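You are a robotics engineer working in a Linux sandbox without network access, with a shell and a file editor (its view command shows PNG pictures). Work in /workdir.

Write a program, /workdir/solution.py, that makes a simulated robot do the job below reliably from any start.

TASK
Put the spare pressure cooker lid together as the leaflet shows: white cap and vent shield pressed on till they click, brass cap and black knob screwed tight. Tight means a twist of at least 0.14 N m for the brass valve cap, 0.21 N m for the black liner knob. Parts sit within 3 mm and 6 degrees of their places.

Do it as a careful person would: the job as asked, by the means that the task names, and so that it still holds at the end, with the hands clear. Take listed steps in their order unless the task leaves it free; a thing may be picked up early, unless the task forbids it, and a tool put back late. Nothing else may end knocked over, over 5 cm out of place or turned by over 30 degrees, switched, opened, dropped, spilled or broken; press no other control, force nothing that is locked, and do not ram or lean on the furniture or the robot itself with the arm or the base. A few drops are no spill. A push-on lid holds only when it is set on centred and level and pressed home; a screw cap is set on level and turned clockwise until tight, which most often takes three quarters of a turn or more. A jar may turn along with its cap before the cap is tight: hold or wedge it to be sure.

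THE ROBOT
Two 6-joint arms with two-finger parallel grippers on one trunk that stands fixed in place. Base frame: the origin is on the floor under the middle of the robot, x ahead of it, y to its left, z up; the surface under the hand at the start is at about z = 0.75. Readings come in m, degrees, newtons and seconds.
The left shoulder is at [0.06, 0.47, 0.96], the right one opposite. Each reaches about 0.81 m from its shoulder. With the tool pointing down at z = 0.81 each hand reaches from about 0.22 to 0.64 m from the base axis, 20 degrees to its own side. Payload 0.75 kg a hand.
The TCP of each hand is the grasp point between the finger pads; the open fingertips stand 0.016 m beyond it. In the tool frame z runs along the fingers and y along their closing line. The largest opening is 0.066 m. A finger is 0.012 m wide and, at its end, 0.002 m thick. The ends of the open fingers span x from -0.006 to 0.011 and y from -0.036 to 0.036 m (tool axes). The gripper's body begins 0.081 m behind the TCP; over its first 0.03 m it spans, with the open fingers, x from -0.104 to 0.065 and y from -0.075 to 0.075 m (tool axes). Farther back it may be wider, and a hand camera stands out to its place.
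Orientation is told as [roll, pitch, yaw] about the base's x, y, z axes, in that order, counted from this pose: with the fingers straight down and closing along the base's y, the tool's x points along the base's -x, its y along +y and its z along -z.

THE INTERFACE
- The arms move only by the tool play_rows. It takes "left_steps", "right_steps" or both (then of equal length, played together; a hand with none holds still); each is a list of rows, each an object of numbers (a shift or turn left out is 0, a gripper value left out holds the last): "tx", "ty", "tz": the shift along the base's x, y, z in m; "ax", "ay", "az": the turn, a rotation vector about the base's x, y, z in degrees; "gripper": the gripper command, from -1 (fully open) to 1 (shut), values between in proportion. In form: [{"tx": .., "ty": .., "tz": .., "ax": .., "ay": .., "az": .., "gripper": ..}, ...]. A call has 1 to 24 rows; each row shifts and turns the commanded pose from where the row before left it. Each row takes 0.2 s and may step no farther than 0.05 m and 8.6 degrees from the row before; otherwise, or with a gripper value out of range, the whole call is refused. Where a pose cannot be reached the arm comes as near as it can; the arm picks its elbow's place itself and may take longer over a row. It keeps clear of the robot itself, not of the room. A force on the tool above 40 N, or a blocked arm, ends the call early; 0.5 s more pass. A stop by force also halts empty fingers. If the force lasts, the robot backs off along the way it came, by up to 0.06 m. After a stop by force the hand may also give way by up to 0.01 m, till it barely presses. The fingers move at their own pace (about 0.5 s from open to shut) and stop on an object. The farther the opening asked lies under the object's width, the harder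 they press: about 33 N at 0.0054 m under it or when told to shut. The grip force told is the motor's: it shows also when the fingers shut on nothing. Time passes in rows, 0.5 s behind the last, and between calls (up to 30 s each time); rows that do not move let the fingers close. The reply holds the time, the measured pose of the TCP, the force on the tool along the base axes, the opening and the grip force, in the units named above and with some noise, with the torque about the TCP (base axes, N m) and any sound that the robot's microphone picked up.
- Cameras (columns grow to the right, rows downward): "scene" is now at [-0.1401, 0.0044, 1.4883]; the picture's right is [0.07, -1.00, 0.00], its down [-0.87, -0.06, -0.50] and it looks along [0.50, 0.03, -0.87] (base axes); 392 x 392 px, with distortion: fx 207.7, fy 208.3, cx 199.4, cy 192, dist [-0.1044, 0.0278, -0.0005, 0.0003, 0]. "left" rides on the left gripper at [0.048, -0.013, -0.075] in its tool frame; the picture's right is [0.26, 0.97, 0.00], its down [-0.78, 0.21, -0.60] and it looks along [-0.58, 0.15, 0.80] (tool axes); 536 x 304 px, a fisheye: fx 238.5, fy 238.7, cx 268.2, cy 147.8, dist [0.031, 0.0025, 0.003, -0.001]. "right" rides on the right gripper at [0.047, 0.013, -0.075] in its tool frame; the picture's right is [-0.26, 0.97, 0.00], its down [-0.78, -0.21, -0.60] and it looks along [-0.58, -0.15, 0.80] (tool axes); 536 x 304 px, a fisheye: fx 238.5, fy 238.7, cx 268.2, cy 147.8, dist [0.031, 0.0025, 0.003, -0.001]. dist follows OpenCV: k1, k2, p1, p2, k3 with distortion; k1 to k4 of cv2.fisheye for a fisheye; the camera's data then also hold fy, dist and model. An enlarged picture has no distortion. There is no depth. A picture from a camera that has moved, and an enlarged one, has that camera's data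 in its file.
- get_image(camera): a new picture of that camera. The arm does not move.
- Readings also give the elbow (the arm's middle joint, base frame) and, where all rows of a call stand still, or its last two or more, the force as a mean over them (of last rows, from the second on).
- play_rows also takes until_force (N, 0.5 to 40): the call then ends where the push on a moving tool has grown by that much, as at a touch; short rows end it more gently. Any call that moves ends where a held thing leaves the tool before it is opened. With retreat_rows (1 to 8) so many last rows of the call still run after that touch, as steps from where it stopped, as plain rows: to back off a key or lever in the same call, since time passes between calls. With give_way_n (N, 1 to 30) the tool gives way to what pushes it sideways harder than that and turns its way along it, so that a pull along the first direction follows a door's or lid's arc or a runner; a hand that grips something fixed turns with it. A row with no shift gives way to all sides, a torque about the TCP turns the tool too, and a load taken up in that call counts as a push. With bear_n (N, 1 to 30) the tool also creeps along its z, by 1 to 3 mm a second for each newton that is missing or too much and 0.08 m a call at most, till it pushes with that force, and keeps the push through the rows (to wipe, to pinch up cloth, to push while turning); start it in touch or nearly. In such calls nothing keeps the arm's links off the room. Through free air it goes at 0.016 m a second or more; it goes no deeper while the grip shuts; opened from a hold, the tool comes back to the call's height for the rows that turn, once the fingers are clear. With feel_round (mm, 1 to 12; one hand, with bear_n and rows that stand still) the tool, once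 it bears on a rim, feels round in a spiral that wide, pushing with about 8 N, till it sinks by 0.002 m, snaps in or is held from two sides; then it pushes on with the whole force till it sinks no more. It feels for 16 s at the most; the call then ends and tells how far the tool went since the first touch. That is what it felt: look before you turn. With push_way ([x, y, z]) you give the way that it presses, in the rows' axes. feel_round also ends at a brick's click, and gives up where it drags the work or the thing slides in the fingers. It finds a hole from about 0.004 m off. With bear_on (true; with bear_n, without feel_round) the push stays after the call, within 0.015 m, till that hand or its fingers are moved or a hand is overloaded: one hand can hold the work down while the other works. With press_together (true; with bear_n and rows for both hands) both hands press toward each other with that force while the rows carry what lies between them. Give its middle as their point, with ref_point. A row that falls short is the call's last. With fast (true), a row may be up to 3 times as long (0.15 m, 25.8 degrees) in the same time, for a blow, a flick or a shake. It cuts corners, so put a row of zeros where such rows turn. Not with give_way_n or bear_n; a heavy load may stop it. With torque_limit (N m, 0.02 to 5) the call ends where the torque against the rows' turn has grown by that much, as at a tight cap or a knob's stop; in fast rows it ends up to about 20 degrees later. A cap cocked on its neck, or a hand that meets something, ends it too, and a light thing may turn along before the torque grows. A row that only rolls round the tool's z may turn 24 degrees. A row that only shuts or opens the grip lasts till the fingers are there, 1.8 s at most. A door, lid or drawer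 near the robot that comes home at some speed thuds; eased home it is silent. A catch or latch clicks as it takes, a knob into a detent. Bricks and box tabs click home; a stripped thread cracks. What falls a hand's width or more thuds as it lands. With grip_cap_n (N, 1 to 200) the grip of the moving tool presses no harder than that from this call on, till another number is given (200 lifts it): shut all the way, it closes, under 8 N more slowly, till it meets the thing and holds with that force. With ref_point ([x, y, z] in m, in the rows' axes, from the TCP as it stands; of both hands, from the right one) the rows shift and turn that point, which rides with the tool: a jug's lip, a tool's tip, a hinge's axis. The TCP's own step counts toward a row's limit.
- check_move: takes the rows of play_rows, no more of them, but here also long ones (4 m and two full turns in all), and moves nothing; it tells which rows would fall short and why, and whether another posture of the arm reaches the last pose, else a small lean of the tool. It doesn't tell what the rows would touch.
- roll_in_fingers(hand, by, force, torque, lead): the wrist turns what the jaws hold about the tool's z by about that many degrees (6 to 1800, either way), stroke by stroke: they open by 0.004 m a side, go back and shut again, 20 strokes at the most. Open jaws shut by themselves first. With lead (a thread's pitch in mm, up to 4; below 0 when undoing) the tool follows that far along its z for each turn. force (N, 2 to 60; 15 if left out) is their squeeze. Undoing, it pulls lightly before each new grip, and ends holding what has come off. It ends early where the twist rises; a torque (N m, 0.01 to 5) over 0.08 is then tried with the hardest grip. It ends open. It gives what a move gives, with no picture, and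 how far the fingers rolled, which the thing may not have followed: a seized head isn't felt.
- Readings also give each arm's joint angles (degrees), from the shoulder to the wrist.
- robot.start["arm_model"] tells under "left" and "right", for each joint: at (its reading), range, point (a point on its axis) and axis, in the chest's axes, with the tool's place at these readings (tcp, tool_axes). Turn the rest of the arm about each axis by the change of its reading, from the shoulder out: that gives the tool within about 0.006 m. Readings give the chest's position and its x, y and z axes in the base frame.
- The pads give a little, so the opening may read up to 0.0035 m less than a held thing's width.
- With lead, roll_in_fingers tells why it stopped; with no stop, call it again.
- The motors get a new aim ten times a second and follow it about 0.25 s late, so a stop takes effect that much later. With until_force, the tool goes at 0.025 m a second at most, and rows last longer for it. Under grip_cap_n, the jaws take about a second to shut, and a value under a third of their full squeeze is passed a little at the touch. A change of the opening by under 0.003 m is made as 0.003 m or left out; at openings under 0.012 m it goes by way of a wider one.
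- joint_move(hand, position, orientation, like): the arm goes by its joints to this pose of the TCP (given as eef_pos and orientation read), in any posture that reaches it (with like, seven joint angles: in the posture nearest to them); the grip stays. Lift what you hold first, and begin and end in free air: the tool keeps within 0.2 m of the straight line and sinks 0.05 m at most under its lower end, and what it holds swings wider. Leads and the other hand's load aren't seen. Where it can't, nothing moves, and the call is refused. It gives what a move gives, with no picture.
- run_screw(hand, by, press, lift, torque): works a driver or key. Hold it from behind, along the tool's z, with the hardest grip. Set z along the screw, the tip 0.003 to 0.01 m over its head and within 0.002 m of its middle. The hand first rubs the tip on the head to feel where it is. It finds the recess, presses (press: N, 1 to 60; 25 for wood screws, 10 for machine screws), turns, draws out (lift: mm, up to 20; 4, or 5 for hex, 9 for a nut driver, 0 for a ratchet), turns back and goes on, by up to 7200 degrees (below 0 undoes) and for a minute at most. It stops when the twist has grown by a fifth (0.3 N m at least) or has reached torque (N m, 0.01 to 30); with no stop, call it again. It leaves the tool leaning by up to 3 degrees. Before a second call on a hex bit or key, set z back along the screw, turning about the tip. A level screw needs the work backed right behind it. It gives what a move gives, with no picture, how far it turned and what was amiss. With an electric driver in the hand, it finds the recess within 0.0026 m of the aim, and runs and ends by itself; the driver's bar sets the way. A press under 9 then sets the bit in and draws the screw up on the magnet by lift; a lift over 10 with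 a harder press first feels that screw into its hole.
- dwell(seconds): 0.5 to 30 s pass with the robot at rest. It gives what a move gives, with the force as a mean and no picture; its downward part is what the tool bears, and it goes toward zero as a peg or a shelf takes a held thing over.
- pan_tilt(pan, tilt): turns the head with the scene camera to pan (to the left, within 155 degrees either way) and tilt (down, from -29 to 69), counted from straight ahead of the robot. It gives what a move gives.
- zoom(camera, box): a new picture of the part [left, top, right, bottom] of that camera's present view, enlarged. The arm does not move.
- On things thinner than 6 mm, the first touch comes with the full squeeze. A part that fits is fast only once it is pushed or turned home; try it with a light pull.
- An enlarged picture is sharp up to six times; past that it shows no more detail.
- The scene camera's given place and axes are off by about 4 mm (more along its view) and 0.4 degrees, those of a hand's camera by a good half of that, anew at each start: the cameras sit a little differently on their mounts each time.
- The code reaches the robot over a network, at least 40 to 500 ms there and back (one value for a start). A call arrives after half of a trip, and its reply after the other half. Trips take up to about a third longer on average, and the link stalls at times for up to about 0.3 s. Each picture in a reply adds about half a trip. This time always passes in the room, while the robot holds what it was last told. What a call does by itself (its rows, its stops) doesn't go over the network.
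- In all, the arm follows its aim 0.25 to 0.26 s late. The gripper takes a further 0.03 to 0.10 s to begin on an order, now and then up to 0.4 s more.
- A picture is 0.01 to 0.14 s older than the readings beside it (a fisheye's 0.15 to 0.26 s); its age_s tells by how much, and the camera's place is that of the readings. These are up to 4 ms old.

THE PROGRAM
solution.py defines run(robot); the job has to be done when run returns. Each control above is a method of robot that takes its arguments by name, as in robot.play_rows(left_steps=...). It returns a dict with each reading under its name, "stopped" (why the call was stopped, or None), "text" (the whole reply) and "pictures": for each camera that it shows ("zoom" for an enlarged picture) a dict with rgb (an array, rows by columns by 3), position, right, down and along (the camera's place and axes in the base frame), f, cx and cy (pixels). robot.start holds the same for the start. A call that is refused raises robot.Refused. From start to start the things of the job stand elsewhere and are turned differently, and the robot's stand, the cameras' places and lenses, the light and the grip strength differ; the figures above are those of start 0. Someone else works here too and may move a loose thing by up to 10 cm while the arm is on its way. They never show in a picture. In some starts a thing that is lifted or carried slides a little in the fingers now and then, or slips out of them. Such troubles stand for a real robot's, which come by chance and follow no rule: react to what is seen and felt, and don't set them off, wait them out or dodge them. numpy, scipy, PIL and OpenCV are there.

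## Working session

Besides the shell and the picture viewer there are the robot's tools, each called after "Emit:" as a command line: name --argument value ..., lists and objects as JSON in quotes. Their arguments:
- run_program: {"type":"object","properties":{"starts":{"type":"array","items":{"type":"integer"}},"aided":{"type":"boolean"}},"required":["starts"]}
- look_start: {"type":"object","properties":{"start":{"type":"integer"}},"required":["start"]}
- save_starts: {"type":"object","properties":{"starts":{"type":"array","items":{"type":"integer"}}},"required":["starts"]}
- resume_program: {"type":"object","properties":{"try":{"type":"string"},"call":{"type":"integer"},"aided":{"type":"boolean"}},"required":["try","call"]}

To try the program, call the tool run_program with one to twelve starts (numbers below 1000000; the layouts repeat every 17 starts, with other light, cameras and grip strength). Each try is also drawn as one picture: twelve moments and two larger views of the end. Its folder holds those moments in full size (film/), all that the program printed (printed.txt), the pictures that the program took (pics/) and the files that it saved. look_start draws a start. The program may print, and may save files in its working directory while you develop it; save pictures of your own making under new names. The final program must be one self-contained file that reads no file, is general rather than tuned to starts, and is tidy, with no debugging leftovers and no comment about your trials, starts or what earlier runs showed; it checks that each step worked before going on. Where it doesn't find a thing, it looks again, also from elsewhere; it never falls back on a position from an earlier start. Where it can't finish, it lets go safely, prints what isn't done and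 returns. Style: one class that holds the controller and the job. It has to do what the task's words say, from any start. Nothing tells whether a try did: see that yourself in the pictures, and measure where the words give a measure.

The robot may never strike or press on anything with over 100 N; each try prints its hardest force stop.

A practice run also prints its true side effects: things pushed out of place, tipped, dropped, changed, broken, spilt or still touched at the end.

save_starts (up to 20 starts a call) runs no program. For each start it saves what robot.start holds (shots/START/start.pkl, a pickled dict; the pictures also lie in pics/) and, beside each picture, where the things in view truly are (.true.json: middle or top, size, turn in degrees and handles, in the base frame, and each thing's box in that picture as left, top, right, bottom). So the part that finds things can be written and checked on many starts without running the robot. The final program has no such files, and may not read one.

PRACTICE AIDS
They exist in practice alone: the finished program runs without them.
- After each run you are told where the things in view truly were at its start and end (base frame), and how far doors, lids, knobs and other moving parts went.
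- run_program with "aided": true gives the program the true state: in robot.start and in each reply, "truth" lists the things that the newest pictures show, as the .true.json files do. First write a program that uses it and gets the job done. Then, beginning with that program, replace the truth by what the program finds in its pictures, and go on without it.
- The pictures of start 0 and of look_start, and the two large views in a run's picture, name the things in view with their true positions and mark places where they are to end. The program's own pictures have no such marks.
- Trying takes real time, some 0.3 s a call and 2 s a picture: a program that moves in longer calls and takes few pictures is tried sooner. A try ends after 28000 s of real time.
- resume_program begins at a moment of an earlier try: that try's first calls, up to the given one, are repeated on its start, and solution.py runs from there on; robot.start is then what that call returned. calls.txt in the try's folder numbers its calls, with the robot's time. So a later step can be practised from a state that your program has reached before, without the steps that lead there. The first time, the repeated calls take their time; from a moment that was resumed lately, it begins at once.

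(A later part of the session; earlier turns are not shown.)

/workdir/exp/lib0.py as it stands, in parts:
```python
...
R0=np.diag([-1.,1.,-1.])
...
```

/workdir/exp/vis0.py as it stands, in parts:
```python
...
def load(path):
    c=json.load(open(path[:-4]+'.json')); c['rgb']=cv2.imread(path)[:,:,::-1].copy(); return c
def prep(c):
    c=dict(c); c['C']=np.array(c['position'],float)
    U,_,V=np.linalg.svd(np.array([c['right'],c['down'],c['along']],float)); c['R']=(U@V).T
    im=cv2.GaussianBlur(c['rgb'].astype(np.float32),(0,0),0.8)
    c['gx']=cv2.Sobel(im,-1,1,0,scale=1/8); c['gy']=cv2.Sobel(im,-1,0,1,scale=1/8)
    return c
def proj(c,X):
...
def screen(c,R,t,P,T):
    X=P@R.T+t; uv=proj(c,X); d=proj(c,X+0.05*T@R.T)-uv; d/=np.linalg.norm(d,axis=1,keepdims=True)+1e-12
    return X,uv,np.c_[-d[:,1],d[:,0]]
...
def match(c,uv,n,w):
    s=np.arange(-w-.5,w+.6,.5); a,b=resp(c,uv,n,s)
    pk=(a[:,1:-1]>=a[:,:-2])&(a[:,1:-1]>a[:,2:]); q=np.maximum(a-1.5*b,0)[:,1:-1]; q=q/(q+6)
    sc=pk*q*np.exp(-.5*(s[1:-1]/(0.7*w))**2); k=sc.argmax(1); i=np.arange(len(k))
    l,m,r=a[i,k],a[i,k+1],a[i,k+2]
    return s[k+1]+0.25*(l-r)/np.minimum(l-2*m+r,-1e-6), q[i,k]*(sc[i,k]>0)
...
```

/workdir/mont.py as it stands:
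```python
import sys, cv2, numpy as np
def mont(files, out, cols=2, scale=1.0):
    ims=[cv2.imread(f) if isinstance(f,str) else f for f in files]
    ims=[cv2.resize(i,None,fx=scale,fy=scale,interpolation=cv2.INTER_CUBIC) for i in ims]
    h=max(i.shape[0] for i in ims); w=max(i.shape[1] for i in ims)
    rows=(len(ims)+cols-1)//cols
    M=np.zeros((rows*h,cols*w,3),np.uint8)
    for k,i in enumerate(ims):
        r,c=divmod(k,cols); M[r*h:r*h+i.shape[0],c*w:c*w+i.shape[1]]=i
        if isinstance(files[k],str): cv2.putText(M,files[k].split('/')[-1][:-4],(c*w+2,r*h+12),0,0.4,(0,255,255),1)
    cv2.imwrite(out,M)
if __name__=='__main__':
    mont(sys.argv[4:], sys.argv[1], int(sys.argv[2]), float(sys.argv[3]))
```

```bash
cd /workdir; grep -v dither runs/008_start3/log.txt | grep -v '^ dwell' | cut -c1-150; python3 - <<'E'
import pickle
for i in range(8):
    s=pickle.load(open('shots/%d/start.pkl'%i,'rb'))
    print([s[h+k] for h in ('left','right') for k in ('_eef_pos','_orientation','_contact_force')])
E
```

```text
zero [ 0.    0.01 -0.04 -0.02  0.17  0.  ] [2.1, -2.1, 2.2] [0.17, 0.21, -0.01]
arrive [-0.35 -0.24  0.29  2.13 -1.07 -2.2 ] [5.6, -6.0, -1.4] [0.19, 0.1, -0.03]
dwell1 [-0.41 -0.2   0.22  2.09 -1.04 -2.13] [4.4, -5.0, -1.2] [0.16, 0.11, -0.03]
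dwell5 [-0.45 -0.13  0.12  2.33 -0.91 -2.38] [4.2, -3.4, -0.9] [0.14, 0.11, 0.0]
out [-0.42 -0.26  0.35  2.6  -0.56 -2.64] [4.6, -5.7, -3.5] [-0.17, -0.16, 0.02]
from1 [-0.84  1.21 -0.91  2.4  -0.73 -2.71] [-4.7, 3.8, 0.4] [0.21, 0.09, -0.09]
out [-0.64  1.06 -0.91  1.85 -0.76 -2.35] [-3.9, 5.0, 1.7] [0.16, 0.11, -0.04]
from-1 [-0.73 -0.24  0.24  3.3  -0.55 -3.58] [5.3, -5.6, -1.9] [-0.14, -0.11, -0.01]
out [-0.59 -0.09  0.08  2.76 -0.25 -2.92] [6.4, -5.3, -2.9] [-0.15, -0.21, -0.01]
from1 [-0.75  0.93 -0.5   2.38 -0.96 -2.7 ] [-4.2, 3.3, 2.2] [0.19, 0.13, 0.01]
out [-0.67  1.07 -0.7   2.29 -0.88 -2.59] [-4.1, 3.8, 1.4] [0.22, 0.13, -0.05]
from-1 [-0.57 -0.17  0.19  2.91 -0.56 -2.83] [6.3, -5.6, -2.8] [-0.15, -0.15, 0.04]
arrive [-0.24  0.7  -1.41  1.3   0.29 -1.28] [-9.3, 9.4, -0.9] [-0.11, -0.16, -0.04]
dwell1 [-0.23  0.67 -1.35  1.44  0.27 -1.37] [-8.5, 7.3, -0.3] [-0.11, -0.19, -0.03]
dwell5 [-0.26  0.6  -1.25  1.46  0.34 -1.41] [-6.3, 5.7, 0.8] [-0.01, -0.14, -0.04]
out [-0.19 -1.21 -0.77  1.67  0.55 -1.11] [11.3, -8.3, -3.2] [-0.2, -0.05, 0.01]
from1 [-0.51  0.73 -1.38  1.45 -0.37 -1.96] [-8.6, 7.4, 1.6] [0.19, 0.09, -0.09]
out [-0.33  0.85 -1.74  1.05  0.01 -1.34] [-8.7, 7.8, 1.1] [0.15, 0.15, -0.01]
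from-1 [-0.21 -1.19 -0.4   1.63  0.08 -1.23] [10.9, -9.2, -2.9] [-0.16, -0.06, 0.04]
out [-0.31 -1.37 -0.38  1.97  0.3  -1.33] [11.5, -9.3, -3.6] [-0.19, -0.05, 0.05]
from1 [-0.58  0.69 -1.5   1.39  0.19 -1.64] [-5.2, 4.2, 0.8] [0.2, 0.08, -0.01]
out [-0.59  0.82 -1.64  1.49  0.   -2.15] [-8.6, 8.2, 1.8] [0.2, 0.07, -0.07]
from-1 [-0.25 -1.24 -0.55  1.75  0.48 -1.45] [11.3, -10.0, -2.8] [-0.21, -0.06, 0.03]
[[0.3077, 0.174, 1.0982], [0.6, 0.6, -0.2], [0.0, 0.0, 0.0], [0.2793, -0.0703, 1.0673], [-0.8, 0.4, 0.2], [0.2, 0.6, 0.2]]
[[0.3411, 0.0886, 0.9874], [0.9, 0.6, -0.3], [0.0, 0.1, 0.5], [0.3574, -0.2155, 1.044], [-0.6, 0.6, 0.2], [0.1, 0.4, 0.0]]
[[0.4374, 0.3586, 1.0269], [0.3, 0.7, -0.1], [-0.4, -0.1, 0.1], [0.3473, -0.0572, 1.0131], [-0.7, 0.7, 0.3], [-0.7, 0.0, -1.2]]
[[0.3348, 0.1116, 1.0208], [0.7, 0.6, -0.2], [-0.1, 0.6, 0.9], [0.3128, -0.1642, 1.094], [-0.7, 0.6, 0.2], [0.8, -0.7, -0.8]]
[[0.3099, 0.1698, 1.1093], [0.6, 0.6, -0.2], [-1.3, -0.7, -0.4], [0.3417, -0.0851, 1.008], [-0.8, 0.4, 0.2], [0.3, -0.2, 0.0]]
[[0.3293, 0.1262, 1.0484], [0.7, 0.6, -0.2], [0.3, -0.3, -0.1], [0.3692, -0.1943, 1.0342], [-0.6, 0.6, 0.2], [0.3, -0.2, 0.5]]
[[0.3193, 0.1515, 1.0636], [0.7, 0.5, -0.2], [1.1, -0.5, 0.5], [0.3274, -0.1307, 1.0457], [-0.7, 0.6, 0.2], [1.4, 0.3, 0.9]]
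[[0.2806, 0.0679, 1.0621], [0.9, 0.4, -0.2], [-0.2, 0.4, 0.4], [0.3452, -0.2355, 1.0586], [-0.6, 0.6, 0.2], [-1.1, 0.6, 0.8]]
```

```bash
mkdir -p /workdir/src /workdir/dev; cd /workdir; cat > tmp/fin1.py <<'E'
exec(open('exp/lib0.py').read()); exec(open('exp/vis0.py').read())
from scipy.optimize import least_squares
np.set_printoptions(precision=2,suppress=True,linewidth=160)
obs=[]
for d in sorted(glob.glob('runs/007_*')):
    D=pickle.load(open(d+'/data.pkl','rb')); fs=sorted(glob.glob(d+'/pics/*_zoom.png')); i=0; st={}
    for name,k,r,p in D:
        st.update(r)
        if name=='zoom':
            f=fs[i]; i+=1; h=k['camera']
            if i<=16 or st[h+'_width']<0.015: continue
            c=prep(load(f)); R=Rot.from_euler('xyz',st[h+'_orientation'],degrees=True).as_matrix()@R0
            Rm=R.T@c['R']; tm=R.T@(c['C']-st[h+'_eef_pos'])*1000
            g=cv2.GaussianBlur(c['rgb'].max(2),(0,0),1); m=(g<70).astype(np.uint8)
            m=cv2.morphologyEx(m,cv2.MORPH_OPEN,np.ones((3,3),np.uint8))
            cs=[cv2.approxPolyDP(x,1.3,True)[:,0] for x in cv2.findContours(m,cv2.RETR_EXTERNAL,cv2.CHAIN_APPROX_NONE)[0]]
            V=np.vstack(cs); w=st[h+'_width']*1000
            if d.endswith('t2'):
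                print(h,w,c['f'],c['cx'],c['cy'],tm,k['box'])
                for s in (1,-1):
                    uv=proj(c,(np.array([[-6,s*w/2,16],[6,s*w/2,16]])-tm)@Rm); print(uv.ravel(),V[np.linalg.norm(V-uv.mean(0),axis=1)<60].tolist())
            obs.append((d,h,w,c,Rm,tm))
pickle.dump([(d,h,w,{k:v for k,v in c.items() if k not in('gx','gy')},Rm,tm) for d,h,w,c,Rm,tm in obs],open('tmp/fin.pkl','wb'))
ims=[]
for d,h,w,c,Rm,tm in obs[6:12]:
    if w<30: continue
    for s in (1,-1):
        uv=proj(c,(np.array([[-6,s*w/2,16],[6,s*w/2,16]])-tm)@Rm); u=uv.mean(0)
        im=cv2.getRectSubPix(c['rgb'][:,:,::-1].copy(),(130,130),tuple(u)); im=(255*(im/255.)**0.5).astype(np.uint8); im=cv2.resize(im,None,fx=3,fy=3,interpolation=cv2.INTER_CUBIC)
        for a in uv: cv2.circle(im,tuple(((a-u+65)*3).astype(int)),3,(255,0,255),-1)
        ims.append(im)
from mont import mont
mont(ims,'tmp/a.png',4)
E
PYTHONPATH=$PYTHONPATH:. python3 tmp/fin1.py
```

```text
left 66.0 444.2 268.3 288.3 [ 47.42 -11.99 -75.51] [148, 20, 388, 260]
[387.55 272.61 408.6  231.9 ] [[454, 256], [411, 233], [395, 263], [395, 271], [402, 303]]
[118.99 211.27 122.53 161.68] [[124, 202], [127, 162], [123, 160]]
left 43.1 444.2 268.3 288.3 [ 47.58 -12.1  -75.52] [148, 20, 388, 260]
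[344.72 263.02 363.16 221.01] [[366, 222], [349, 255], [349, 259], [352, 262], [354, 269]]
[169.73 223.32 176.8  175.56] [[177, 174], [174, 214], [179, 175]]
left 20.1 444.2 268.3 288.3 [ 47.62 -11.99 -75.7 ] [148, 20, 388, 260]
[299.57 252.42 315.22 209.02] [[325, 212], [319, 211], [307, 242]]
[218.12 233.9  228.5  187.82] [[231, 188], [224, 187], [223, 224]]
right 66.0 444.2 268.3 288.3 [ 47.62  12.57 -74.63] [148, 20, 388, 260]
[416.65 214.69 413.02 165.06] [[399, 164], [391, 166], [395, 207]]
[146.92 275.76 125.66 235.05] [[131, 272], [131, 265], [115, 236], [111, 236]]
right 43.1 444.2 268.3 288.3 [ 47.62  12.5  -74.96] [148, 20, 388, 260]
[365.79 225.39 358.56 177.59] [[341, 178], [340, 186], [346, 219], [346, 177]]
[190.33 265.28 171.68 223.26] [[174, 256], [159, 225], [149, 228]]
right 20.1 444.2 268.3 288.3 [ 47.5   12.61 -74.71] [148, 20, 388, 260]
[316.82 236.74 306.17 190.48] [[290, 191], [300, 234], [295, 190]]
[234.87 255.37 218.89 211.83] [[205, 214], [198, 215], [217, 261], [217, 244]]
```

View /workdir/tmp/a.png

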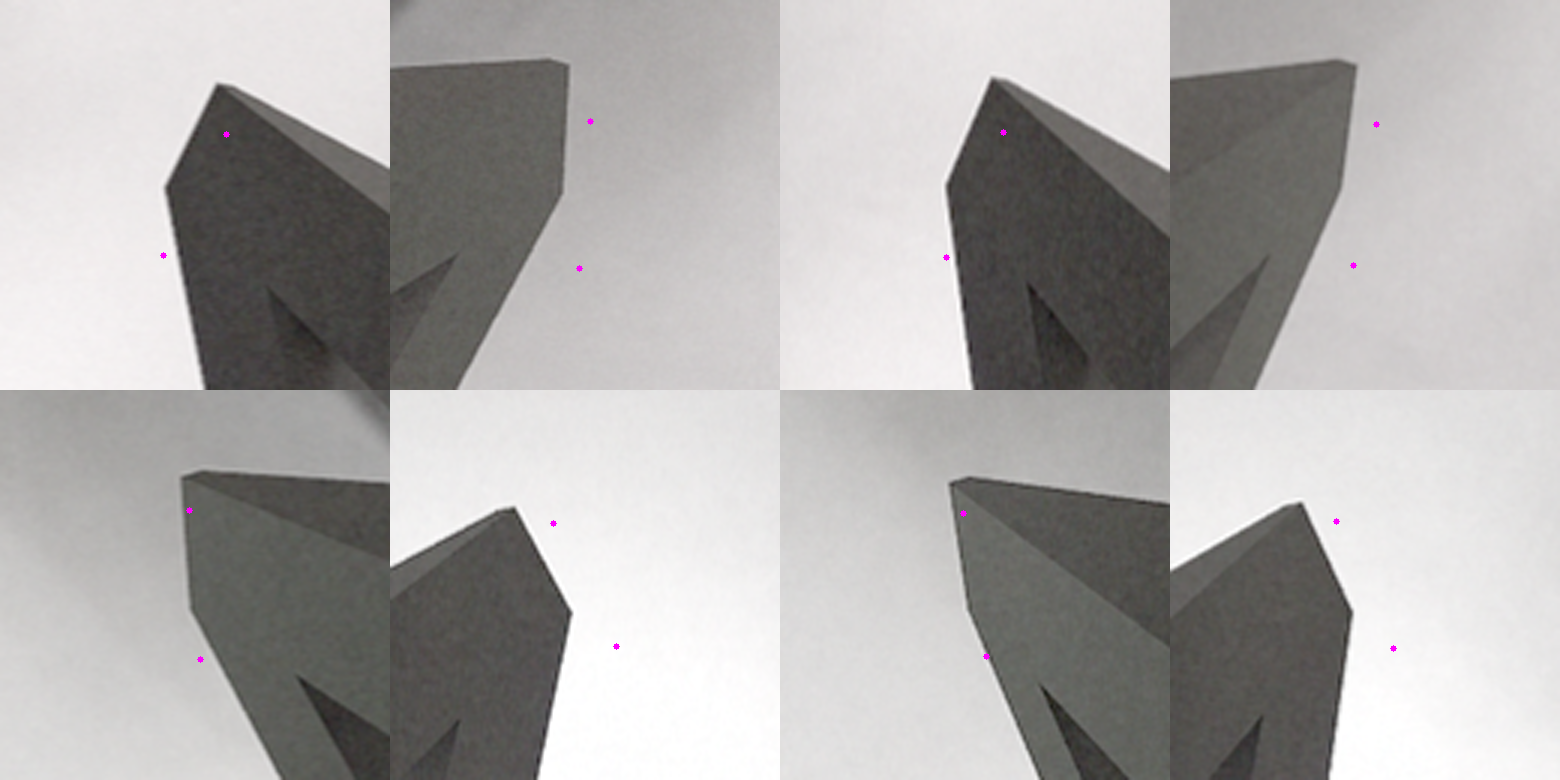

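```bash
cd /workdir; cat > tmp/fin2.py <<'E'
exec(open('exp/lib0.py').read()); exec(open('exp/vis0.py').read())
from scipy.optimize import least_squares
np.set_printoptions(precision=2,suppress=True,linewidth=160)
obs=[(d,h,w,prep(c),Rm,tm) for d,h,w,c,Rm,tm in pickle.load(open('tmp/fin.pkl','rb')) if w>30]
keys=sorted({(o[0],o[1]) for o in obs})
def poly(g):
    A=g[:3];B=g[3:6]; A2=A+[0,g[6],0]
    return [(A2+[g[7],g[8],-12],A2),(A,B),(B,B+[g[9],g[10],-14])]
def pts(g,w):
    P=[];T=[]
    for s in (1,-1):
        for a,b in poly(g):
            for t in np.linspace(.12,.88,12):
                P.append((a+t*(b-a)+[0,w/2,0])*[1,s,1]); T.append((b-a)*[1,s,1])
    T=np.array(T); return np.array(P),T/np.linalg.norm(T,axis=1,keepdims=True)
def cam(o,m): R=(Rot.from_rotvec(m[3:],degrees=True).as_matrix()@o[4]).T; return R,-R@(o[5]+m[:3])
g=np.array([-6,0,16,3.5,0,16,1.5,0,6,4.5,0.]); M=np.zeros((len(keys),6))
# init by apex
for i,k in enumerate(keys):
    U=[]
    for o in obs:
        if (o[0],o[1])!=k: continue
        c=o[3]; m=(cv2.GaussianBlur(c['rgb'].max(2),(0,0),1)<70); R,t=cam(o,M[i])
        for s in (1,-1):
            A=np.array([-6,s*o[2]/2,16]); u=proj(c,R@A+t); yy,xx=np.nonzero(m); ok=np.hypot(xx-u[0],yy-u[1])<50; xx,yy=xx[ok],yy[ok]
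            d=np.array([-s*0.5,-1])+([0.25,0] if k[1]=='left' else [-0.25,0]); j=np.argmax(xx*d[0]+yy*d[1]); U.append((o,A,np.array([xx[j],yy[j]])))
    M[i,:3]=least_squares(lambda x:np.concatenate([proj(o[3],cam(o,np.r_[x,0,0,0])[0]@A+cam(o,np.r_[x,0,0,0])[1])-u for o,A,u in U]),np.zeros(3),loss='soft_l1').x
for w in (10,8,5,3,2,2):
    S=[]
    for o in obs:
        i=keys.index((o[0],o[1])); P,T=pts(g,o[2]); X,uv,n=screen(o[3],*cam(o,M[i]),P,T); d,q=match(o[3],uv,n,w); S.append((o,i,uv+n*d[:,None],n,q))
    def res(x):
        g=x[:11]; M=x[11:].reshape(-1,6); r=[]
        for o,i,u,n,q in S:
            R,t=cam(o,M[i]); r.append(((proj(o[3],pts(g,o[2])[0]@R.T+t)-u)*n).sum(1)*q)
        return np.concatenate(r+[(M/[2.5,2.5,2.5,.25,.25,.25]).ravel()*.5,[(g[2]-g[5])*5,(g[1]-g[4])*5,(g[6]-1.5)*5,g[10]*.5,g[7]*.2]])
    s=least_squares(res,np.r_[g,M.ravel()],loss='soft_l1',f_scale=.5,max_nfev=12); g=s.x[:11]; M=s.x[11:].reshape(-1,6)
    print(w,g,np.median(np.abs(s.fun)))
for k,m in zip(keys,M): print(k,m)
print(M.mean(0))
E
python3 tmp/fin2.py
```

```text
10 [-5.38 -0.13 16.26  2.94  0.03 16.27  1.28 -0.46  9.08  5.52 -0.28] 0.5169910887501068
8 [-4.2  -0.11 16.09  3.96 -0.15 16.1   1.44  0.68  8.64  6.56  1.55] 0.3161469438274187
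5 [ 6.81  0.05 16.8  14.82  0.07 16.79  1.54  1.91  6.01  7.25  1.64] 0.15365617100024737
3 [ 5.18  0.07 16.87 12.96  0.05 16.87  1.56  2.02  5.91  7.54  0.91] 0.06996250762596211
2 [ 5.35  0.06 16.68 12.98  0.04 16.68  1.58  2.01  6.09  7.82  0.61] 0.04024868831484296
2 [ 5.56  0.04 16.34 13.16  0.02 16.34  1.58  1.93  6.36  7.81  0.41] 0.042734085421667393
('runs/007_start0', 'left') [-0.44 -0.06  0.43  0.87 -0.34 -0.6 ]
('runs/007_start0', 'right') [ 1.44  3.09 -1.09 -0.34  0.1   0.32]
('runs/007_start10', 'left') [ 0.36  2.02 -1.36 -0.    0.    0.01]
('runs/007_start10', 'right') [ 3.54  0.49  5.13  0.07 -3.41 -0.87]
('runs/007_start16', 'left') [-0.29 -1.09 -0.68 -0.12  0.2   0.51]
('runs/007_start16', 'right') [ 0.38  0.4  -0.39  0.37  0.1  -0.22]
('runs/007_start2', 'left') [-0.47 -0.55 -1.81 -0.06  0.28  0.09]
('runs/007_start2', 'right') [-1.76  3.72  1.31 -0.03  0.17  0.13]
('runs/007_start9', 'left') [ 0.29  2.48 -1.27 -0.12 -0.28  0.53]
('runs/007_start9', 'right') [-2.31 -0.3   3.31 -0.06 -0.01 -1.55]
[ 0.07  1.02  0.36  0.06 -0.32 -0.16]
```

```bash
cd /workdir; sed -i 's/g=np.array(\[-6,0,16,3.5,0,16,1.5,0,6,4.5,0.\])/g=np.array([5.5,0,16,-4,0,16,1.5,4,6,-1,0.])/; s/A=np.array(\[-6,s\*o\[2\]\/2,16\])/A=np.array([5.5,s*o[2]\/2,16])/' tmp/fin2.py; cat >> tmp/fin2.py <<'E'
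ims=[]
for o in obs[4:12:2]+obs[5:12:4]:
    i=keys.index((o[0],o[1])); P,T=pts(g,o[2]); X,uv,n=screen(o[3],*cam(o,M[i]),P,T)
    im=o[3]['rgb'][:,:,::-1].copy()
    for u in uv: cv2.circle(im,tuple((u*8).astype(int)),8,(255,0,255),-1,cv2.LINE_AA,3)
    ims.append(im[100:340])
from mont import mont
mont(ims,'tmp/a.png',3)
E
PYTHONPATH=$PYTHONPATH:. python3 tmp/fin2.py
```

```text
10 [ 7.29 -0.01 17.42 -2.61 -0.07 17.35  1.55  2.18  5.48 -3.68  0.87] 0.14446469663044872
8 [ 7.17  0.01 17.49 -2.68 -0.07 17.39  1.73  2.44  5.18 -4.47  1.14] 0.13310678770296488
5 [ 7.03  0.02 17.53 -2.83 -0.07 17.39  1.67  2.41  5.23 -4.58  1.19] 0.13384032384844916
3 [ 6.89  0.01 17.51 -2.97 -0.08 17.37  1.67  2.37  5.36 -4.66  1.23] 0.12322944221109289
2 [ 6.87  0.01 17.48 -3.01 -0.08 17.35  1.65  2.34  5.43 -4.69  1.25] 0.12105463999871063
2 [ 6.86  0.   17.48 -3.02 -0.08 17.35  1.64  2.34  5.43 -4.7   1.25] 0.12123701621000317
('runs/007_start0', 'left') [-0.27 -0.89  1.58  0.15  0.01  0.26]
('runs/007_start0', 'right') [ 1.7   0.96 -4.27 -0.23  0.18 -2.73]
('runs/007_start10', 'left') [-2.41  2.19 -0.14  0.    0.01  0.25]
('runs/007_start10', 'right') [-2.54  1.    3.71 -0.1  -0.02  0.29]
('runs/007_start16', 'left') [1.38 1.02 0.2  1.19 0.06 0.88]
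('runs/007_start16', 'right') [ 2.84  0.44 -1.94  0.03 -0.02 -0.12]
('runs/007_start2', 'left') [ 0.94  0.02 -0.17  0.47  0.12  0.1 ]
('runs/007_start2', 'right') [ 1.43  4.08 -2.17 -0.06  0.04  0.14]
('runs/007_start9', 'left') [-0.85  2.04 -0.15 -0.09 -0.09 -0.12]
('runs/007_start9', 'right') [-3.39 -0.17  4.54 -0.51 -0.13 -0.28]
[-0.12  1.07  0.12  0.08  0.02 -0.13]
```

View /workdir/tmp/a.png

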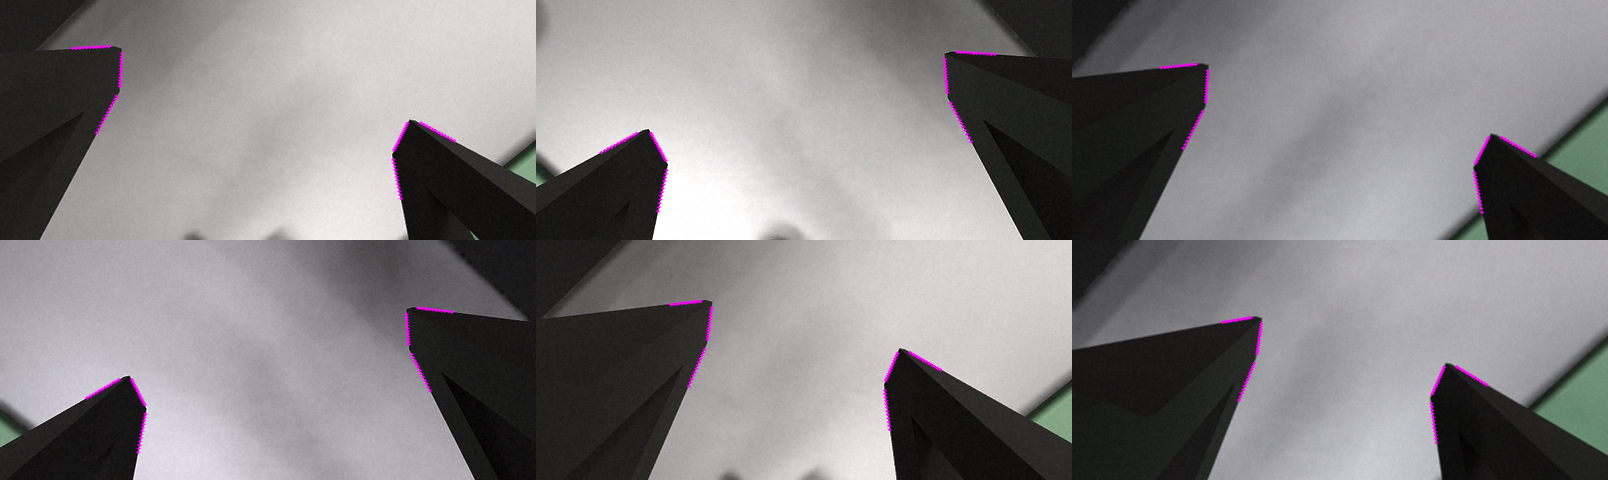

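```bash
cd /workdir; cat > src/a_geo.py <<'E'
# Lengths are in millimetres and angles in radians; poses are 4 x 4 matrices in the base frame.

DEG = np.pi / 180
UP = np.array([0.0, 0.0, 1.0])
HANDS = ('left', 'right')

SHOULDER = {'left': np.array([60.0, 470.0, 960.0]), 'right': np.array([60.0, -470.0, 960.0])}
UPPER_ARM = np.array([59.55, 0.0, 300.0])
FOREARM, WRIST_TO_TCP = 300.0, 199.7
FINGERS_DOWN = np.diag([-1.0, 1.0, -1.0])


def turn(axis, angle):
    """Rotation about x, y or z (0, 1, 2); takes an array of angles too."""
    angle = np.asarray(angle, float)
    i, j = (axis + 1) % 3, (axis + 2) % 3
    R = np.zeros(angle.shape + (3, 3))
    R[..., axis, axis] = 1
    R[..., i, i] = R[..., j, j] = np.cos(angle)
    R[..., j, i], R[..., i, j] = np.sin(angle), -np.sin(angle)
    return R


def pose(R=np.eye(3), p=(0, 0, 0)):
    R, p = np.asarray(R, float), np.asarray(p, float)
    T = np.zeros(np.broadcast_shapes(R.shape[:-2], p.shape[:-1]) + (4, 4))
    T[..., :3, :3], T[..., :3, 3], T[..., 3, 3] = R, p, 1
    return T


def shift(x=0.0, y=0.0, z=0.0):
    return pose(p=(x, y, z))


def apply(T, points):
    return np.asarray(points, float) @ np.swapaxes(T[..., :3, :3], -1, -2) + \
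        (T[..., None, :3, 3] if T.ndim > 2 and np.ndim(points) > 1 else T[..., :3, 3])


def unit(v):
    return v / (norm(v, axis=-1, keepdims=True) + 1e-12)


def wrap(angle):
    return (angle + np.pi) % (2 * np.pi) - np.pi


def moved(T, step, pivot=(0, 0, 0)):
    """T shifted by step[:3] and turned by the vector step[3:] about a point given in its own frame."""
    R = Rotation.from_rotvec(step[3:]).as_matrix() @ T[:3, :3]
    return pose(R, apply(T, pivot) + step[:3] - R @ pivot)


def difference(T, T0, pivot=(0, 0, 0)):
    """The step with which moved() takes T0 to T."""
    return np.r_[apply(T, pivot) - apply(T0, pivot), Rotation.from_matrix(T[:3, :3] @ T0[:3, :3].T).as_rotvec()]


def swing(a, b):
    """The shortest rotation from direction a to direction b."""
    axis = np.cross(a, b)
    return Rotation.from_rotvec(unit(axis) * np.arctan2(norm(axis), np.dot(a, b))).as_matrix()


def lean(T):
    """Angle between the z axis of a pose and the vertical."""
    return np.arccos(np.clip(T[..., 2, 2], -1, 1))


def tool_axes(heading, tilt):
    """Fingers pointing down and by tilt toward heading, with the camera on the low side."""
    return turn(2, heading) @ turn(1, -np.asarray(tilt)) @ FINGERS_DOWN


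def forward(hand, q):
    """Tool pose for six joint angles, with the joints' axes and points on them."""
    waist = turn(2, q[0])
    upper = waist @ turn(1, q[1])
    fore = upper @ turn(1, q[2] - np.pi / 2)
    rolled = fore @ turn(0, q[3])
    bent = rolled @ turn(1, q[4])
    elbow = SHOULDER[hand] + upper @ UPPER_ARM
    wrist = elbow + fore[:, 0] * FOREARM
    T = pose(bent @ turn(0, q[5]) @ turn(1, -np.pi / 2) @ FINGERS_DOWN, wrist + bent[:, 0] * WRIST_TO_TCP)
    axes = np.array([UP, waist[:, 1], waist[:, 1], fore[:, 0], rolled[:, 1], bent[:, 0]])
    return T, axes, np.array([SHOULDER[hand], SHOULDER[hand], elbow, wrist, wrist, wrist])


def jacobian(hand, q, point=(0, 0, 0)):
    """Shift of a point of the tool, and the tool's turn, for a unit turn of each joint."""
    T, axes, origins = forward(hand, q)
    return np.c_[np.cross(axes, apply(T, point) - origins), axes].T


def joints(hand, T):
    """Joint angles (elbow up, wrist bent down) for tool poses; a pose too far off gives a stretched arm."""
    wrist = T[..., :3, 3] - WRIST_TO_TCP * T[..., :3, 2] - SHOULDER[hand]
    upper, span = norm(UPPER_ARM), norm(wrist, axis=-1)
    rise = np.arcsin(wrist[..., 2] / span)
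    at_shoulder = np.arccos(np.clip((upper ** 2 + span ** 2 - FOREARM ** 2) / (2 * upper * span), -1, 1))
    at_wrist = np.arccos(np.clip((FOREARM ** 2 + span ** 2 - upper ** 2) / (2 * FOREARM * span), -1, 1))
    waist = np.arctan2(wrist[..., 1], wrist[..., 0])
    shoulder = np.arctan2(UPPER_ARM[2], UPPER_ARM[0]) - rise - at_shoulder
    fore = turn(2, waist) @ turn(1, at_wrist - rise)
    M = np.swapaxes(fore, -1, -2) @ T[..., :3, :3] @ FINGERS_DOWN @ turn(1, np.pi / 2)
    return np.stack([waist, shoulder, np.pi / 2 - shoulder + at_wrist - rise, np.arctan2(M[..., 1, 0], -M[..., 2, 0]),
                     np.arccos(np.clip(M[..., 0, 0], -1, 1)), np.arctan2(M[..., 0, 1], M[..., 0, 2])], -1)
E
cat > src/0_head.py <<'E'
"""Assemble the spare pressure cooker lid in the order of its leaflet."""
from types import SimpleNamespace

import cv2
import numpy as np
from numpy.linalg import inv, norm
from scipy.optimize import least_squares
from scipy.spatial.transform import Rotation

E
cat > exp/e6.py <<'E'
import pickle
def run(robot):
    rng=np.random.default_rng(1); cmd={}; out=[]
    def read(r,h): return pose(Rotation.from_euler('xyz',r[h+'_orientation'],degrees=True).as_matrix()@FINGERS_DOWN,np.array(r[h+'_eef_pos'])*1000)
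    for h,s in (('left',1),('right',-1)):
        r=robot.joint_move(hand=h,position=[0.35,0.4*s,1.0],orientation=[0,0,0]); cmd[h]=joints(h,pose(FINGERS_DOWN,(350,400*s,1000)))
        print(r['text'].split('\n')[-1][:200],r['time_s'],np.round((cmd[h]-joints(h,read(r,h)))/DEG,2))
    def go(tg,n,still,tag):
        rows={}
        for h in HANDS:
            rows[h]=[]; T0=forward(h,cmd[h])[0]
            for i in range(n):
                T=forward(h,cmd[h]+(tg[h]-cmd[h])*(i+1)/n)[0]; d=difference(T,T0); T0=T
                rows[h].append(dict(zip(('tx','ty','tz','ax','ay','az'),map(float,np.r_[d[:3]/1000,d[3:]/DEG]))))
            rows[h]+=[{}]*still; cmd[h]=tg[h]
        for i in range(0,n+still,24): r=robot.play_rows(left_steps=rows['left'][i:i+24],right_steps=rows['right'][i:i+24])
        if r['stopped']: print(r['stopped'])
        for h in HANDS: out.append((h,tag,cmd[h],joints(h,read(r,h)),r[h+'_contact_force'],r[h+'_moment'],r['time_s']))
    for k in range(14):
        tg={}
        for h,s in (('left',1),('right',-1)):
            while 1:
                rad=rng.uniform(300,700); az=-s*rng.uniform(0,20)*DEG
                q=joints(h,pose(tool_axes(az+rng.uniform(-90,90)*DEG,rng.uniform(-20,50)*DEG),SHOULDER[h]+[rad*np.cos(az),rad*np.sin(az),-50]))
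                if q[2]>38*DEG and q[1]<62*DEG and 25*DEG<q[4]<115*DEG and abs(q[3])<85*DEG and abs(q[5])<120*DEG: break
            tg[h]=q
        go(tg,int(max(np.abs(tg[h]-cmd[h]).max() for h in HANDS)/DEG/3.5)+6,0,None)
        sg=rng.choice([-1,1],6); sg[2]=-sg[1] if k%2 else sg[2]
        for s in (1,-1):
            go({h:tg[h]-s*sg*2.5*DEG for h in HANDS},3,2,None); go(tg,4,0,(k,s*sg,0)); go(tg,1,2,(k,s*sg,1))
            if k%4==0: go(tg,1,12,(k,s*sg,2))
    pickle.dump(out,open('data.pkl','wb'))
E
cat src/0_head.py src/a_geo.py exp/e6.py > solution.py; python3 - <<'E'
exec(open('/workdir/solution.py').read())
q=np.array([-.5,.3,1.2,.4,1.,-.7]); print(joints('left',forward('left',q)[0]))
E
```

```text
[-0.5  0.3  1.2  0.4  1.  -0.7]
```

Emit:
run_program --starts '[0,3,5,8]' --aided true

```text
start 0: the program ran to its end; ended at 284 s after 126 calls; force stops 0; side effects: none; picture: runs/010_start0/film.png
truly, at the start (base frame, m): red float middle [0.37, 0.121, 0.762], turned -53.0 degrees; safety valve plunger middle [0.347, -0.219, 0.763], turned -154.0 degrees; blue sealing ring middle [0.603, 0.408, 0.772], turned 79.0 degrees; aluminum liner plate middle [0.648, -0.308, 0.771], turned -8.0 degrees; white float cap middle [0.395, 0.038, 0.769], turned 148.0 degrees; brass valve cap middle [0.456, -0.164, 0.776], turned 66.0 degrees; vent shield middle [0.347, -0.237, 0.762], turned 35.0 degrees; black liner knob middle [0.366, -0.382, 0.76], turned -46.0 degrees; spare cooker lid middle [0.538, 0.03, 0.797], turned -90.0 degrees; green prep board middle [0.563, 0.03, 0.762], turned -90.0 degrees
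truly, at the end (base frame, m): red float middle [0.37, 0.121, 0.762], turned -53.0 degrees; safety valve plunger middle [0.347, -0.219, 0.763], turned -154.0 degrees; blue sealing ring middle [0.603, 0.408, 0.772], turned 79.0 degrees; aluminum liner plate middle [0.648, -0.308, 0.771], turned -8.0 degrees; white float cap middle [0.395, 0.038, 0.769], turned 148.0 degrees; brass valve cap middle [0.456, -0.164, 0.776], turned 66.0 degrees; vent shield middle [0.347, -0.237, 0.762], turned 35.0 degrees; black liner knob middle [0.366, -0.382, 0.76], turned -46.0 degrees; spare cooker lid middle [0.538, 0.03, 0.797], turned -90.0 degrees; green prep board middle [0.563, 0.03, 0.762], turned -90.0 degrees; tray divider middle [0.373, 0.791, 0.788], turned -90.0 degrees
head pan, tilt: [3.8, 60.2] 1.5 [ 0.24 -1.09  0.01 -0.1  -0.18  0.26]
head pan, tilt: [3.8, 60.2] 3.4 [-0.12 -1.24  0.13 -0.04 -0.32 -0.11]

start 3: the program ran to its end; ended at 296 s after 126 calls; force stops 0; side effects: none; picture: runs/010_start3/film.png
truly, at the start (base frame, m): red float middle [0.385, -0.194, 0.762], turned -102.0 degrees; safety valve plunger middle [0.389, -0.453, 0.755], turned -10.0 degrees; blue sealing ring middle [0.559, 0.216, 0.772], turned -4.0 degrees; aluminum liner plate middle [0.637, -0.375, 0.771], turned 123.0 degrees; white float cap middle [0.368, -0.035, 0.757], turned 120.0 degrees; brass valve cap middle [0.338, -0.221, 0.764], turned 54.0 degrees; vent shield middle [0.482, -0.277, 0.774], turned -9.0 degrees; black liner knob middle [0.353, -0.132, 0.76], turned -109.0 degrees; spare cooker lid middle [0.538, -0.02, 0.797], turned -90.0 degrees; green prep board middle [0.563, -0.02, 0.762], turned -90.0 degrees
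truly, at the end (base frame, m): red float middle [0.385, -0.194, 0.762], turned -102.0 degrees; blue sealing ring middle [0.559, 0.216, 0.772], turned -4.0 degrees; aluminum liner plate middle [0.637, -0.375, 0.771], turned 123.0 degrees; white float cap middle [0.368, -0.035, 0.757], turned 120.0 degrees; brass valve cap middle [0.338, -0.221, 0.764], turned 54.0 degrees; vent shield middle [0.482, -0.277, 0.774], turned -9.0 degrees; black liner knob middle [0.353, -0.132, 0.76], turned -109.0 degrees; tray divider middle [0.373, 0.74, 0.788], turned -90.0 degrees; tray divider middle [0.338, 0.74, 0.788], turned -90.0 degrees; spare cooker lid middle [0.538, -0.02, 0.797], turned -90.0 degrees; linen tray middle [0.583, 0.741, 0.775], turned -90.0 degrees; green prep board middle [0.563, -0.02, 0.762], turned -90.0 degrees
head pan, tilt: [-4.8, 39.8] 1.6 [ 0.16 -1.24  0.05 -0.09 -0.17 -0.03]
head pan, tilt: [-4.8, 39.8] 3.3 [-0.03 -1.12  0.05 -0.01 -0.26 -0.02]

start 5: the program ran to its end; ended at 280 s after 126 calls; force stops 0; side effects: none; picture: runs/010_start5/film.png
truly, at the start (base frame, m): red float middle [0.405, -0.042, 0.774], turned -33.0 degrees; safety valve plunger middle [0.365, -0.082, 0.763], turned -84.0 degrees; blue sealing ring middle [0.588, 0.21, 0.772], turned -90.0 degrees; aluminum liner plate middle [0.619, -0.306, 0.771], turned -74.0 degrees; white float cap middle [0.413, 0.113, 0.769], turned -38.0 degrees; brass valve cap middle [0.426, -0.312, 0.776], turned -112.0 degrees; vent shield middle [0.394, -0.185, 0.774], turned 161.0 degrees; black liner knob middle [0.335, -0.202, 0.76], turned 153.0 degrees; spare cooker lid middle [0.538, -0.07, 0.797], turned -90.0 degrees; green prep board middle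 [0.563, -0.07, 0.762], turned -90.0 degrees
truly, at the end (base frame, m): red float middle [0.405, -0.042, 0.774], turned -33.0 degrees; safety valve plunger middle [0.365, -0.082, 0.763], turned -84.0 degrees; blue sealing ring middle [0.588, 0.21, 0.772], turned -90.0 degrees; aluminum liner plate middle [0.619, -0.306, 0.771], turned -74.0 degrees; white float cap middle [0.413, 0.113, 0.769], turned -38.0 degrees; brass valve cap middle [0.426, -0.312, 0.776], turned -112.0 degrees; vent shield middle [0.394, -0.185, 0.774], turned 161.0 degrees; black liner knob middle [0.335, -0.202, 0.76], turned 153.0 degrees; tray divider middle [0.373, 0.691, 0.788], turned -90.0 degrees; tray divider middle [0.338, 0.691, 0.788], turned -90.0 degrees; linen tray middle [0.583, 0.691, 0.775], turned -90.0 degrees; cooker lid leaflet middle [0.838, -0.07, 0.883], turned -90.0 degrees
head pan, tilt: [3.1, 45.2] 1.6 [ 0.   -1.21  0.06  0.11 -0.16 -0.12]
head pan, tilt: [3.1, 45.2] 3.0 [-0.17 -1.21  0.06  0.18 -0.23 -0.2 ]

start 8: the program ran to its end; ended at 280 s after 126 calls; force stops 0; side effects: none; picture: runs/010_start8/film.png
truly, at the start (base frame, m): red float middle [0.337, 0.018, 0.762], turned -12.0 degrees; safety valve plunger middle [0.359, -0.123, 0.763], turned 50.0 degrees; blue sealing ring middle [0.598, 0.185, 0.772], turned 165.0 degrees; aluminum liner plate middle [0.61, -0.441, 0.771], turned 142.0 degrees; white float cap middle [0.396, -0.119, 0.769], turned -134.0 degrees; brass valve cap middle [0.371, -0.3, 0.763], turned 86.0 degrees; vent shield middle [0.43, -0.23, 0.774], turned -128.0 degrees; black liner knob middle [0.367, -0.411, 0.76], turned 7.0 degrees; spare cooker lid middle [0.538, -0.07, 0.797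], turned -90.0 degrees; green prep board middle [0.563, -0.07, 0.762], turned -90.0 degrees
truly, at the end (base frame, m): red float middle [0.337, 0.018, 0.762], turned -12.0 degrees; safety valve plunger middle [0.359, -0.123, 0.763], turned 50.0 degrees; blue sealing ring middle [0.598, 0.185, 0.772], turned 165.0 degrees; aluminum liner plate middle [0.61, -0.441, 0.771], turned 142.0 degrees; white float cap middle [0.396, -0.119, 0.769], turned -134.0 degrees; brass valve cap middle [0.371, -0.3, 0.763], turned 86.0 degrees; vent shield middle [0.43, -0.23, 0.774], turned -128.0 degrees; black liner knob middle [0.367, -0.411, 0.76], turned 7.0 degrees; tray divider middle [0.373, 0.691, 0.788], turned -90.0 degrees; tray divider middle [0.338, 0.691, 0.788], turned -90.0 degrees; linen tray middle [0.583, 0.691, 0.775], turned -90.0 degrees; cooker lid leaflet middle [0.838, -0.07, 0.883], turned -90.0 degrees; green prep board middle [0.563, -0.07, 0.762], turned -90.0 degrees; spare cooker lid middle [0.538, -0.07, 0.797], turned -90.0 degrees
head pan, tilt: [1.8, 59.0] 1.5 [ 0.01 -1.09 -0.08  0.09 -0.04  0.09]
head pan, tilt: [1.8, 59.0] 3.0 [-0.   -1.32  0.15 -0.04 -0.26  0.01]
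```

```bash
cd /workdir; cat > tmp/k2.py <<'E'
exec(open('src/0_head.py').read()); exec(open('src/a_geo.py').read())
import pickle,glob
np.set_printoptions(precision=3,suppress=True,linewidth=170)
def levers(h,q):
    T,ax,o=forward(h,q); pts=[o[2],o[3],o[3]+100*T[:3,2],o[3]+100*T[:3,0]]
    L=np.array([[np.cross(a,p-oo)[2]/1000 for p in pts] for a,oo in zip(ax,o)]); L[:,2:]-=L[:,1:2]; L[2:,0]=0
    return L
X=[]
for d in sorted(glob.glob('runs/010_*')):
    O=pickle.load(open(d+'/data.pkl','rb'))
    for h in HANDS:
        for st in (0,1,2):
            D={}
            for hh,tag,c,q,F,M,t in O:
                if hh==h and tag and tag[2]==st: D.setdefault(tag[0],[]).append((tag[1],(c-q)/DEG,q))
            g=np.array([(v[0][1]+v[1][1])/2 for v in D.values()]); b=np.array([(v[0][1]-v[1][1])/2*v[0][0] for v in D.values()]); L=np.array([levers(h,v[0][2]) for v in D.values()])
            if d.endswith('t0') or st==1: print(d[-6:],h,st,'g',g.mean(0),'b',b.mean(0),'sb',b.std(0))
            if st==1: X.append((g,b,L))
g,b,L=[np.concatenate(a) for a in zip(*X)]
for j in range(6):
    A=np.c_[L[:,j],np.ones(len(L))]; x=np.linalg.lstsq(A,g[:,j],rcond=1e-6)[0]; B=np.c_[np.abs(A@x),np.ones(len(L))]; y=np.linalg.lstsq(B,b[:,j],rcond=None)[0]
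    print(j,x,np.std(g[:,j]-A@x).round(3),np.std(g[:,j]).round(3),y,np.std(b[:,j]-B@y).round(3))
print(np.c_[g[:14],b[:14]])
E
python3 tmp/k2.py
```

```text
start0 left 0 g [-0.111 -1.117 -0.49  -0.075  0.118 -0.055] b [0.114 0.833 0.513 0.125 0.289 0.211] sb [0.058 0.146 0.153 0.172 0.158 0.163]
start0 left 1 g [-0.109 -1.11  -0.497 -0.087  0.123 -0.046] b [0.11  0.791 0.442 0.066 0.241 0.203] sb [0.049 0.144 0.162 0.2   0.156 0.184]
start0 left 2 g [-0.135 -1.036 -0.378 -0.124  0.089 -0.063] b [0.099 0.633 0.253 0.072 0.231 0.152] sb [0.045 0.106 0.096 0.111 0.08  0.074]
start0 right 0 g [ 0.033 -1.092 -0.36  -0.069 -0.036  0.092] b [0.161 0.901 0.39  0.162 0.184 0.212] sb [0.064 0.125 0.189 0.07  0.132 0.078]
start0 right 1 g [ 0.04  -1.104 -0.34  -0.072 -0.055  0.106] b [0.147 0.858 0.345 0.128 0.171 0.196] sb [0.064 0.105 0.161 0.073 0.108 0.098]
start0 right 2 g [ 0.05  -0.957 -0.344  0.008 -0.091  0.18 ] b [0.129 0.733 0.238 0.164 0.127 0.227] sb [0.089 0.066 0.119 0.104 0.094 0.047]
start3 left 1 g [-0.077 -1.129 -0.49  -0.128  0.146  0.045] b [0.139 0.698 0.281 0.097 0.124 0.119] sb [0.062 0.052 0.138 0.116 0.142 0.177]
start3 right 1 g [ 0.031 -1.065 -0.363 -0.046 -0.023  0.059] b [0.102 0.753 0.338 0.196 0.199 0.143] sb [0.043 0.165 0.201 0.097 0.125 0.152]
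start5 left 1 g [-0.075 -1.151 -0.419 -0.092  0.039  0.012] b [0.082 0.713 0.369 0.162 0.222 0.171] sb [0.062 0.1   0.082 0.142 0.093 0.151]
start5 right 1 g [ 0.07  -1.081 -0.379 -0.091 -0.048  0.153] b [0.128 0.835 0.378 0.124 0.156 0.225] sb [0.063 0.139 0.094 0.085 0.11  0.12 ]
start8 left 1 g [-0.075 -1.129 -0.456 -0.053  0.092 -0.013] b [0.077 0.758 0.399 0.224 0.199 0.144] sb [0.078 0.124 0.105 0.128 0.121 0.232]
start8 right 1 g [ 0.065 -1.109 -0.339 -0.155 -0.092  0.153] b [0.099 0.82  0.436 0.154 0.146 0.134] sb [0.064 0.153 0.136 0.115 0.151 0.123]
0 [ 0.     0.     0.     0.    -0.016] 0.115 0.115 [0.002 0.11 ] 0.066
1 [ 1.124  1.626  0.6   -0.895 -0.122] 0.118 0.21 [0.611 0.099] 0.088
2 [ 0.    -0.25   1.472 -0.266 -0.45 ] 0.185 0.188 [0.829 0.033] 0.145
3 [ 0.    -0.     2.483 -0.028 -0.071] 0.136 0.156 [0.469 0.099] 0.13
4 [ 0.    -0.     1.284  0.045  0.019] 0.186 0.187 [-0.107  0.185] 0.133
5 [ 0.    -0.     0.    -1.685  0.058] 0.175 0.175 [ 6.791 -0.231] 0.162
[[-0.037 -1.193 -0.424 -0.138  0.02  -0.242  0.161  0.755  0.278  0.257  0.234  0.155]
 [-0.049 -1.214 -0.484  0.061 -0.057 -0.074  0.042  0.964  0.507  0.221  0.403  0.217]
 [ 0.046 -1.166 -0.333  0.237 -0.084 -0.021  0.047  0.967  0.674  0.19  -0.073  0.379]
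 [-0.019 -1.076 -0.648 -0.116  0.226 -0.148  0.103  1.015  0.753  0.255  0.52  -0.01 ]
 [-0.04  -0.786 -0.388 -0.364  0.14   0.459  0.067  0.562  0.177 -0.275  0.252  0.409]
 [-0.001 -1.09  -0.576 -0.235  0.27  -0.101  0.183  0.907  0.416  0.243  0.183  0.16 ]
 [-0.098 -1.127 -0.578 -0.058  0.201  0.136  0.114  0.794  0.397 -0.119  0.286  0.344]
 [-0.086 -1.074 -0.349 -0.126 -0.115  0.159  0.114  0.627  0.369 -0.43   0.198  0.601]
 [-0.097 -1.216 -0.329 -0.24   0.031 -0.118  0.105  0.806  0.485  0.174  0.422  0.143]
 [-0.183 -1.247 -0.554 -0.135  0.145 -0.126  0.183  0.964  0.667  0.108  0.417  0.33 ]
 [-0.233 -1.222 -0.774  0.046  0.19   0.137  0.073  0.716  0.514 -0.002  0.214 -0.041]
 [-0.193 -0.914 -0.596 -0.063  0.197 -0.108  0.044  0.692  0.365  0.122  0.163 -0.068]
 [-0.302 -1.02  -0.391 -0.046  0.194 -0.171  0.167  0.636  0.316  0.076  0.131  0.079]
 [-0.233 -1.196 -0.527 -0.04   0.359 -0.425  0.138  0.667  0.27   0.1    0.026  0.139]]
```

```bash
cd /workdir; python3 - <<'E'
s=open('exp/e6.py').read()
i=s.index('    for k in range(14)')
s=s[:i]+'''    tg={h:joints(h,pose(tool_axes(-s*10*DEG,28*DEG),SHOULDER[h]+[640,-s*110,-70])) for h,s in (('left',1),('right',-1))}
    go(tg,20,3,'start')
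    for j,st in ((0,.06),(1,.25),(2,.15),(3,.12),(4,.1),(5,.1)):
        for s in (1,-1):
            for i in range(10): go({h:cmd[h]+np.eye(6)[j]*s*st*DEG for h in HANDS},1,1,j)
    pickle.dump(out,open('data.pkl','wb'))
'''
open('exp/e7.py','w').write(s)
E
cat src/0_head.py src/a_geo.py exp/e7.py > solution.py
```

```text
(no output)
```

Emit:
run_program --starts '[0]' --aided true

```text
start 0: the program ran to its end; ended at 130 s after 123 calls; force stops 0; side effects: none; picture: runs/011_start0/film.png
truly, at the start (base frame, m): red float middle [0.37, 0.121, 0.762], turned -53.0 degrees; safety valve plunger middle [0.347, -0.219, 0.763], turned -154.0 degrees; blue sealing ring middle [0.603, 0.408, 0.772], turned 79.0 degrees; aluminum liner plate middle [0.648, -0.308, 0.771], turned -8.0 degrees; white float cap middle [0.395, 0.038, 0.769], turned 148.0 degrees; brass valve cap middle [0.456, -0.164, 0.776], turned 66.0 degrees; vent shield middle [0.347, -0.237, 0.762], turned 35.0 degrees; black liner knob middle [0.366, -0.382, 0.76], turned -46.0 degrees; spare cooker lid middle [0.538, 0.03, 0.797], turned -90.0 degrees; green prep board middle [0.563, 0.03, 0.762], turned -90.0 degrees
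truly, at the end (base frame, m): red float middle [0.37, 0.121, 0.762], turned -53.0 degrees; safety valve plunger middle [0.347, -0.219, 0.763], turned -154.0 degrees; blue sealing ring middle [0.603, 0.408, 0.772], turned 79.0 degrees; aluminum liner plate middle [0.648, -0.308, 0.771], turned -8.0 degrees; white float cap middle [0.395, 0.038, 0.769], turned 148.0 degrees; brass valve cap middle [0.456, -0.164, 0.776], turned 66.0 degrees; vent shield middle [0.347, -0.237, 0.762], turned 35.0 degrees; black liner knob middle [0.366, -0.382, 0.76], turned -46.0 degrees; cooker lid leaflet middle [0.838, 0.03, 0.883], turned -90.0 degrees; green prep board middle [0.563, 0.03, 0.762], turned -90.0 degrees; spare cooker lid middle [0.538, 0.03, 0.797], turned -90.0 degrees
head pan, tilt: [3.8, 60.2] 1.5 [ 0.24 -1.09  0.01 -0.1  -0.18  0.26]
head pan, tilt: [3.8, 60.2] 3.4 [-0.12 -1.24  0.13 -0.04 -0.32 -0.11]
```

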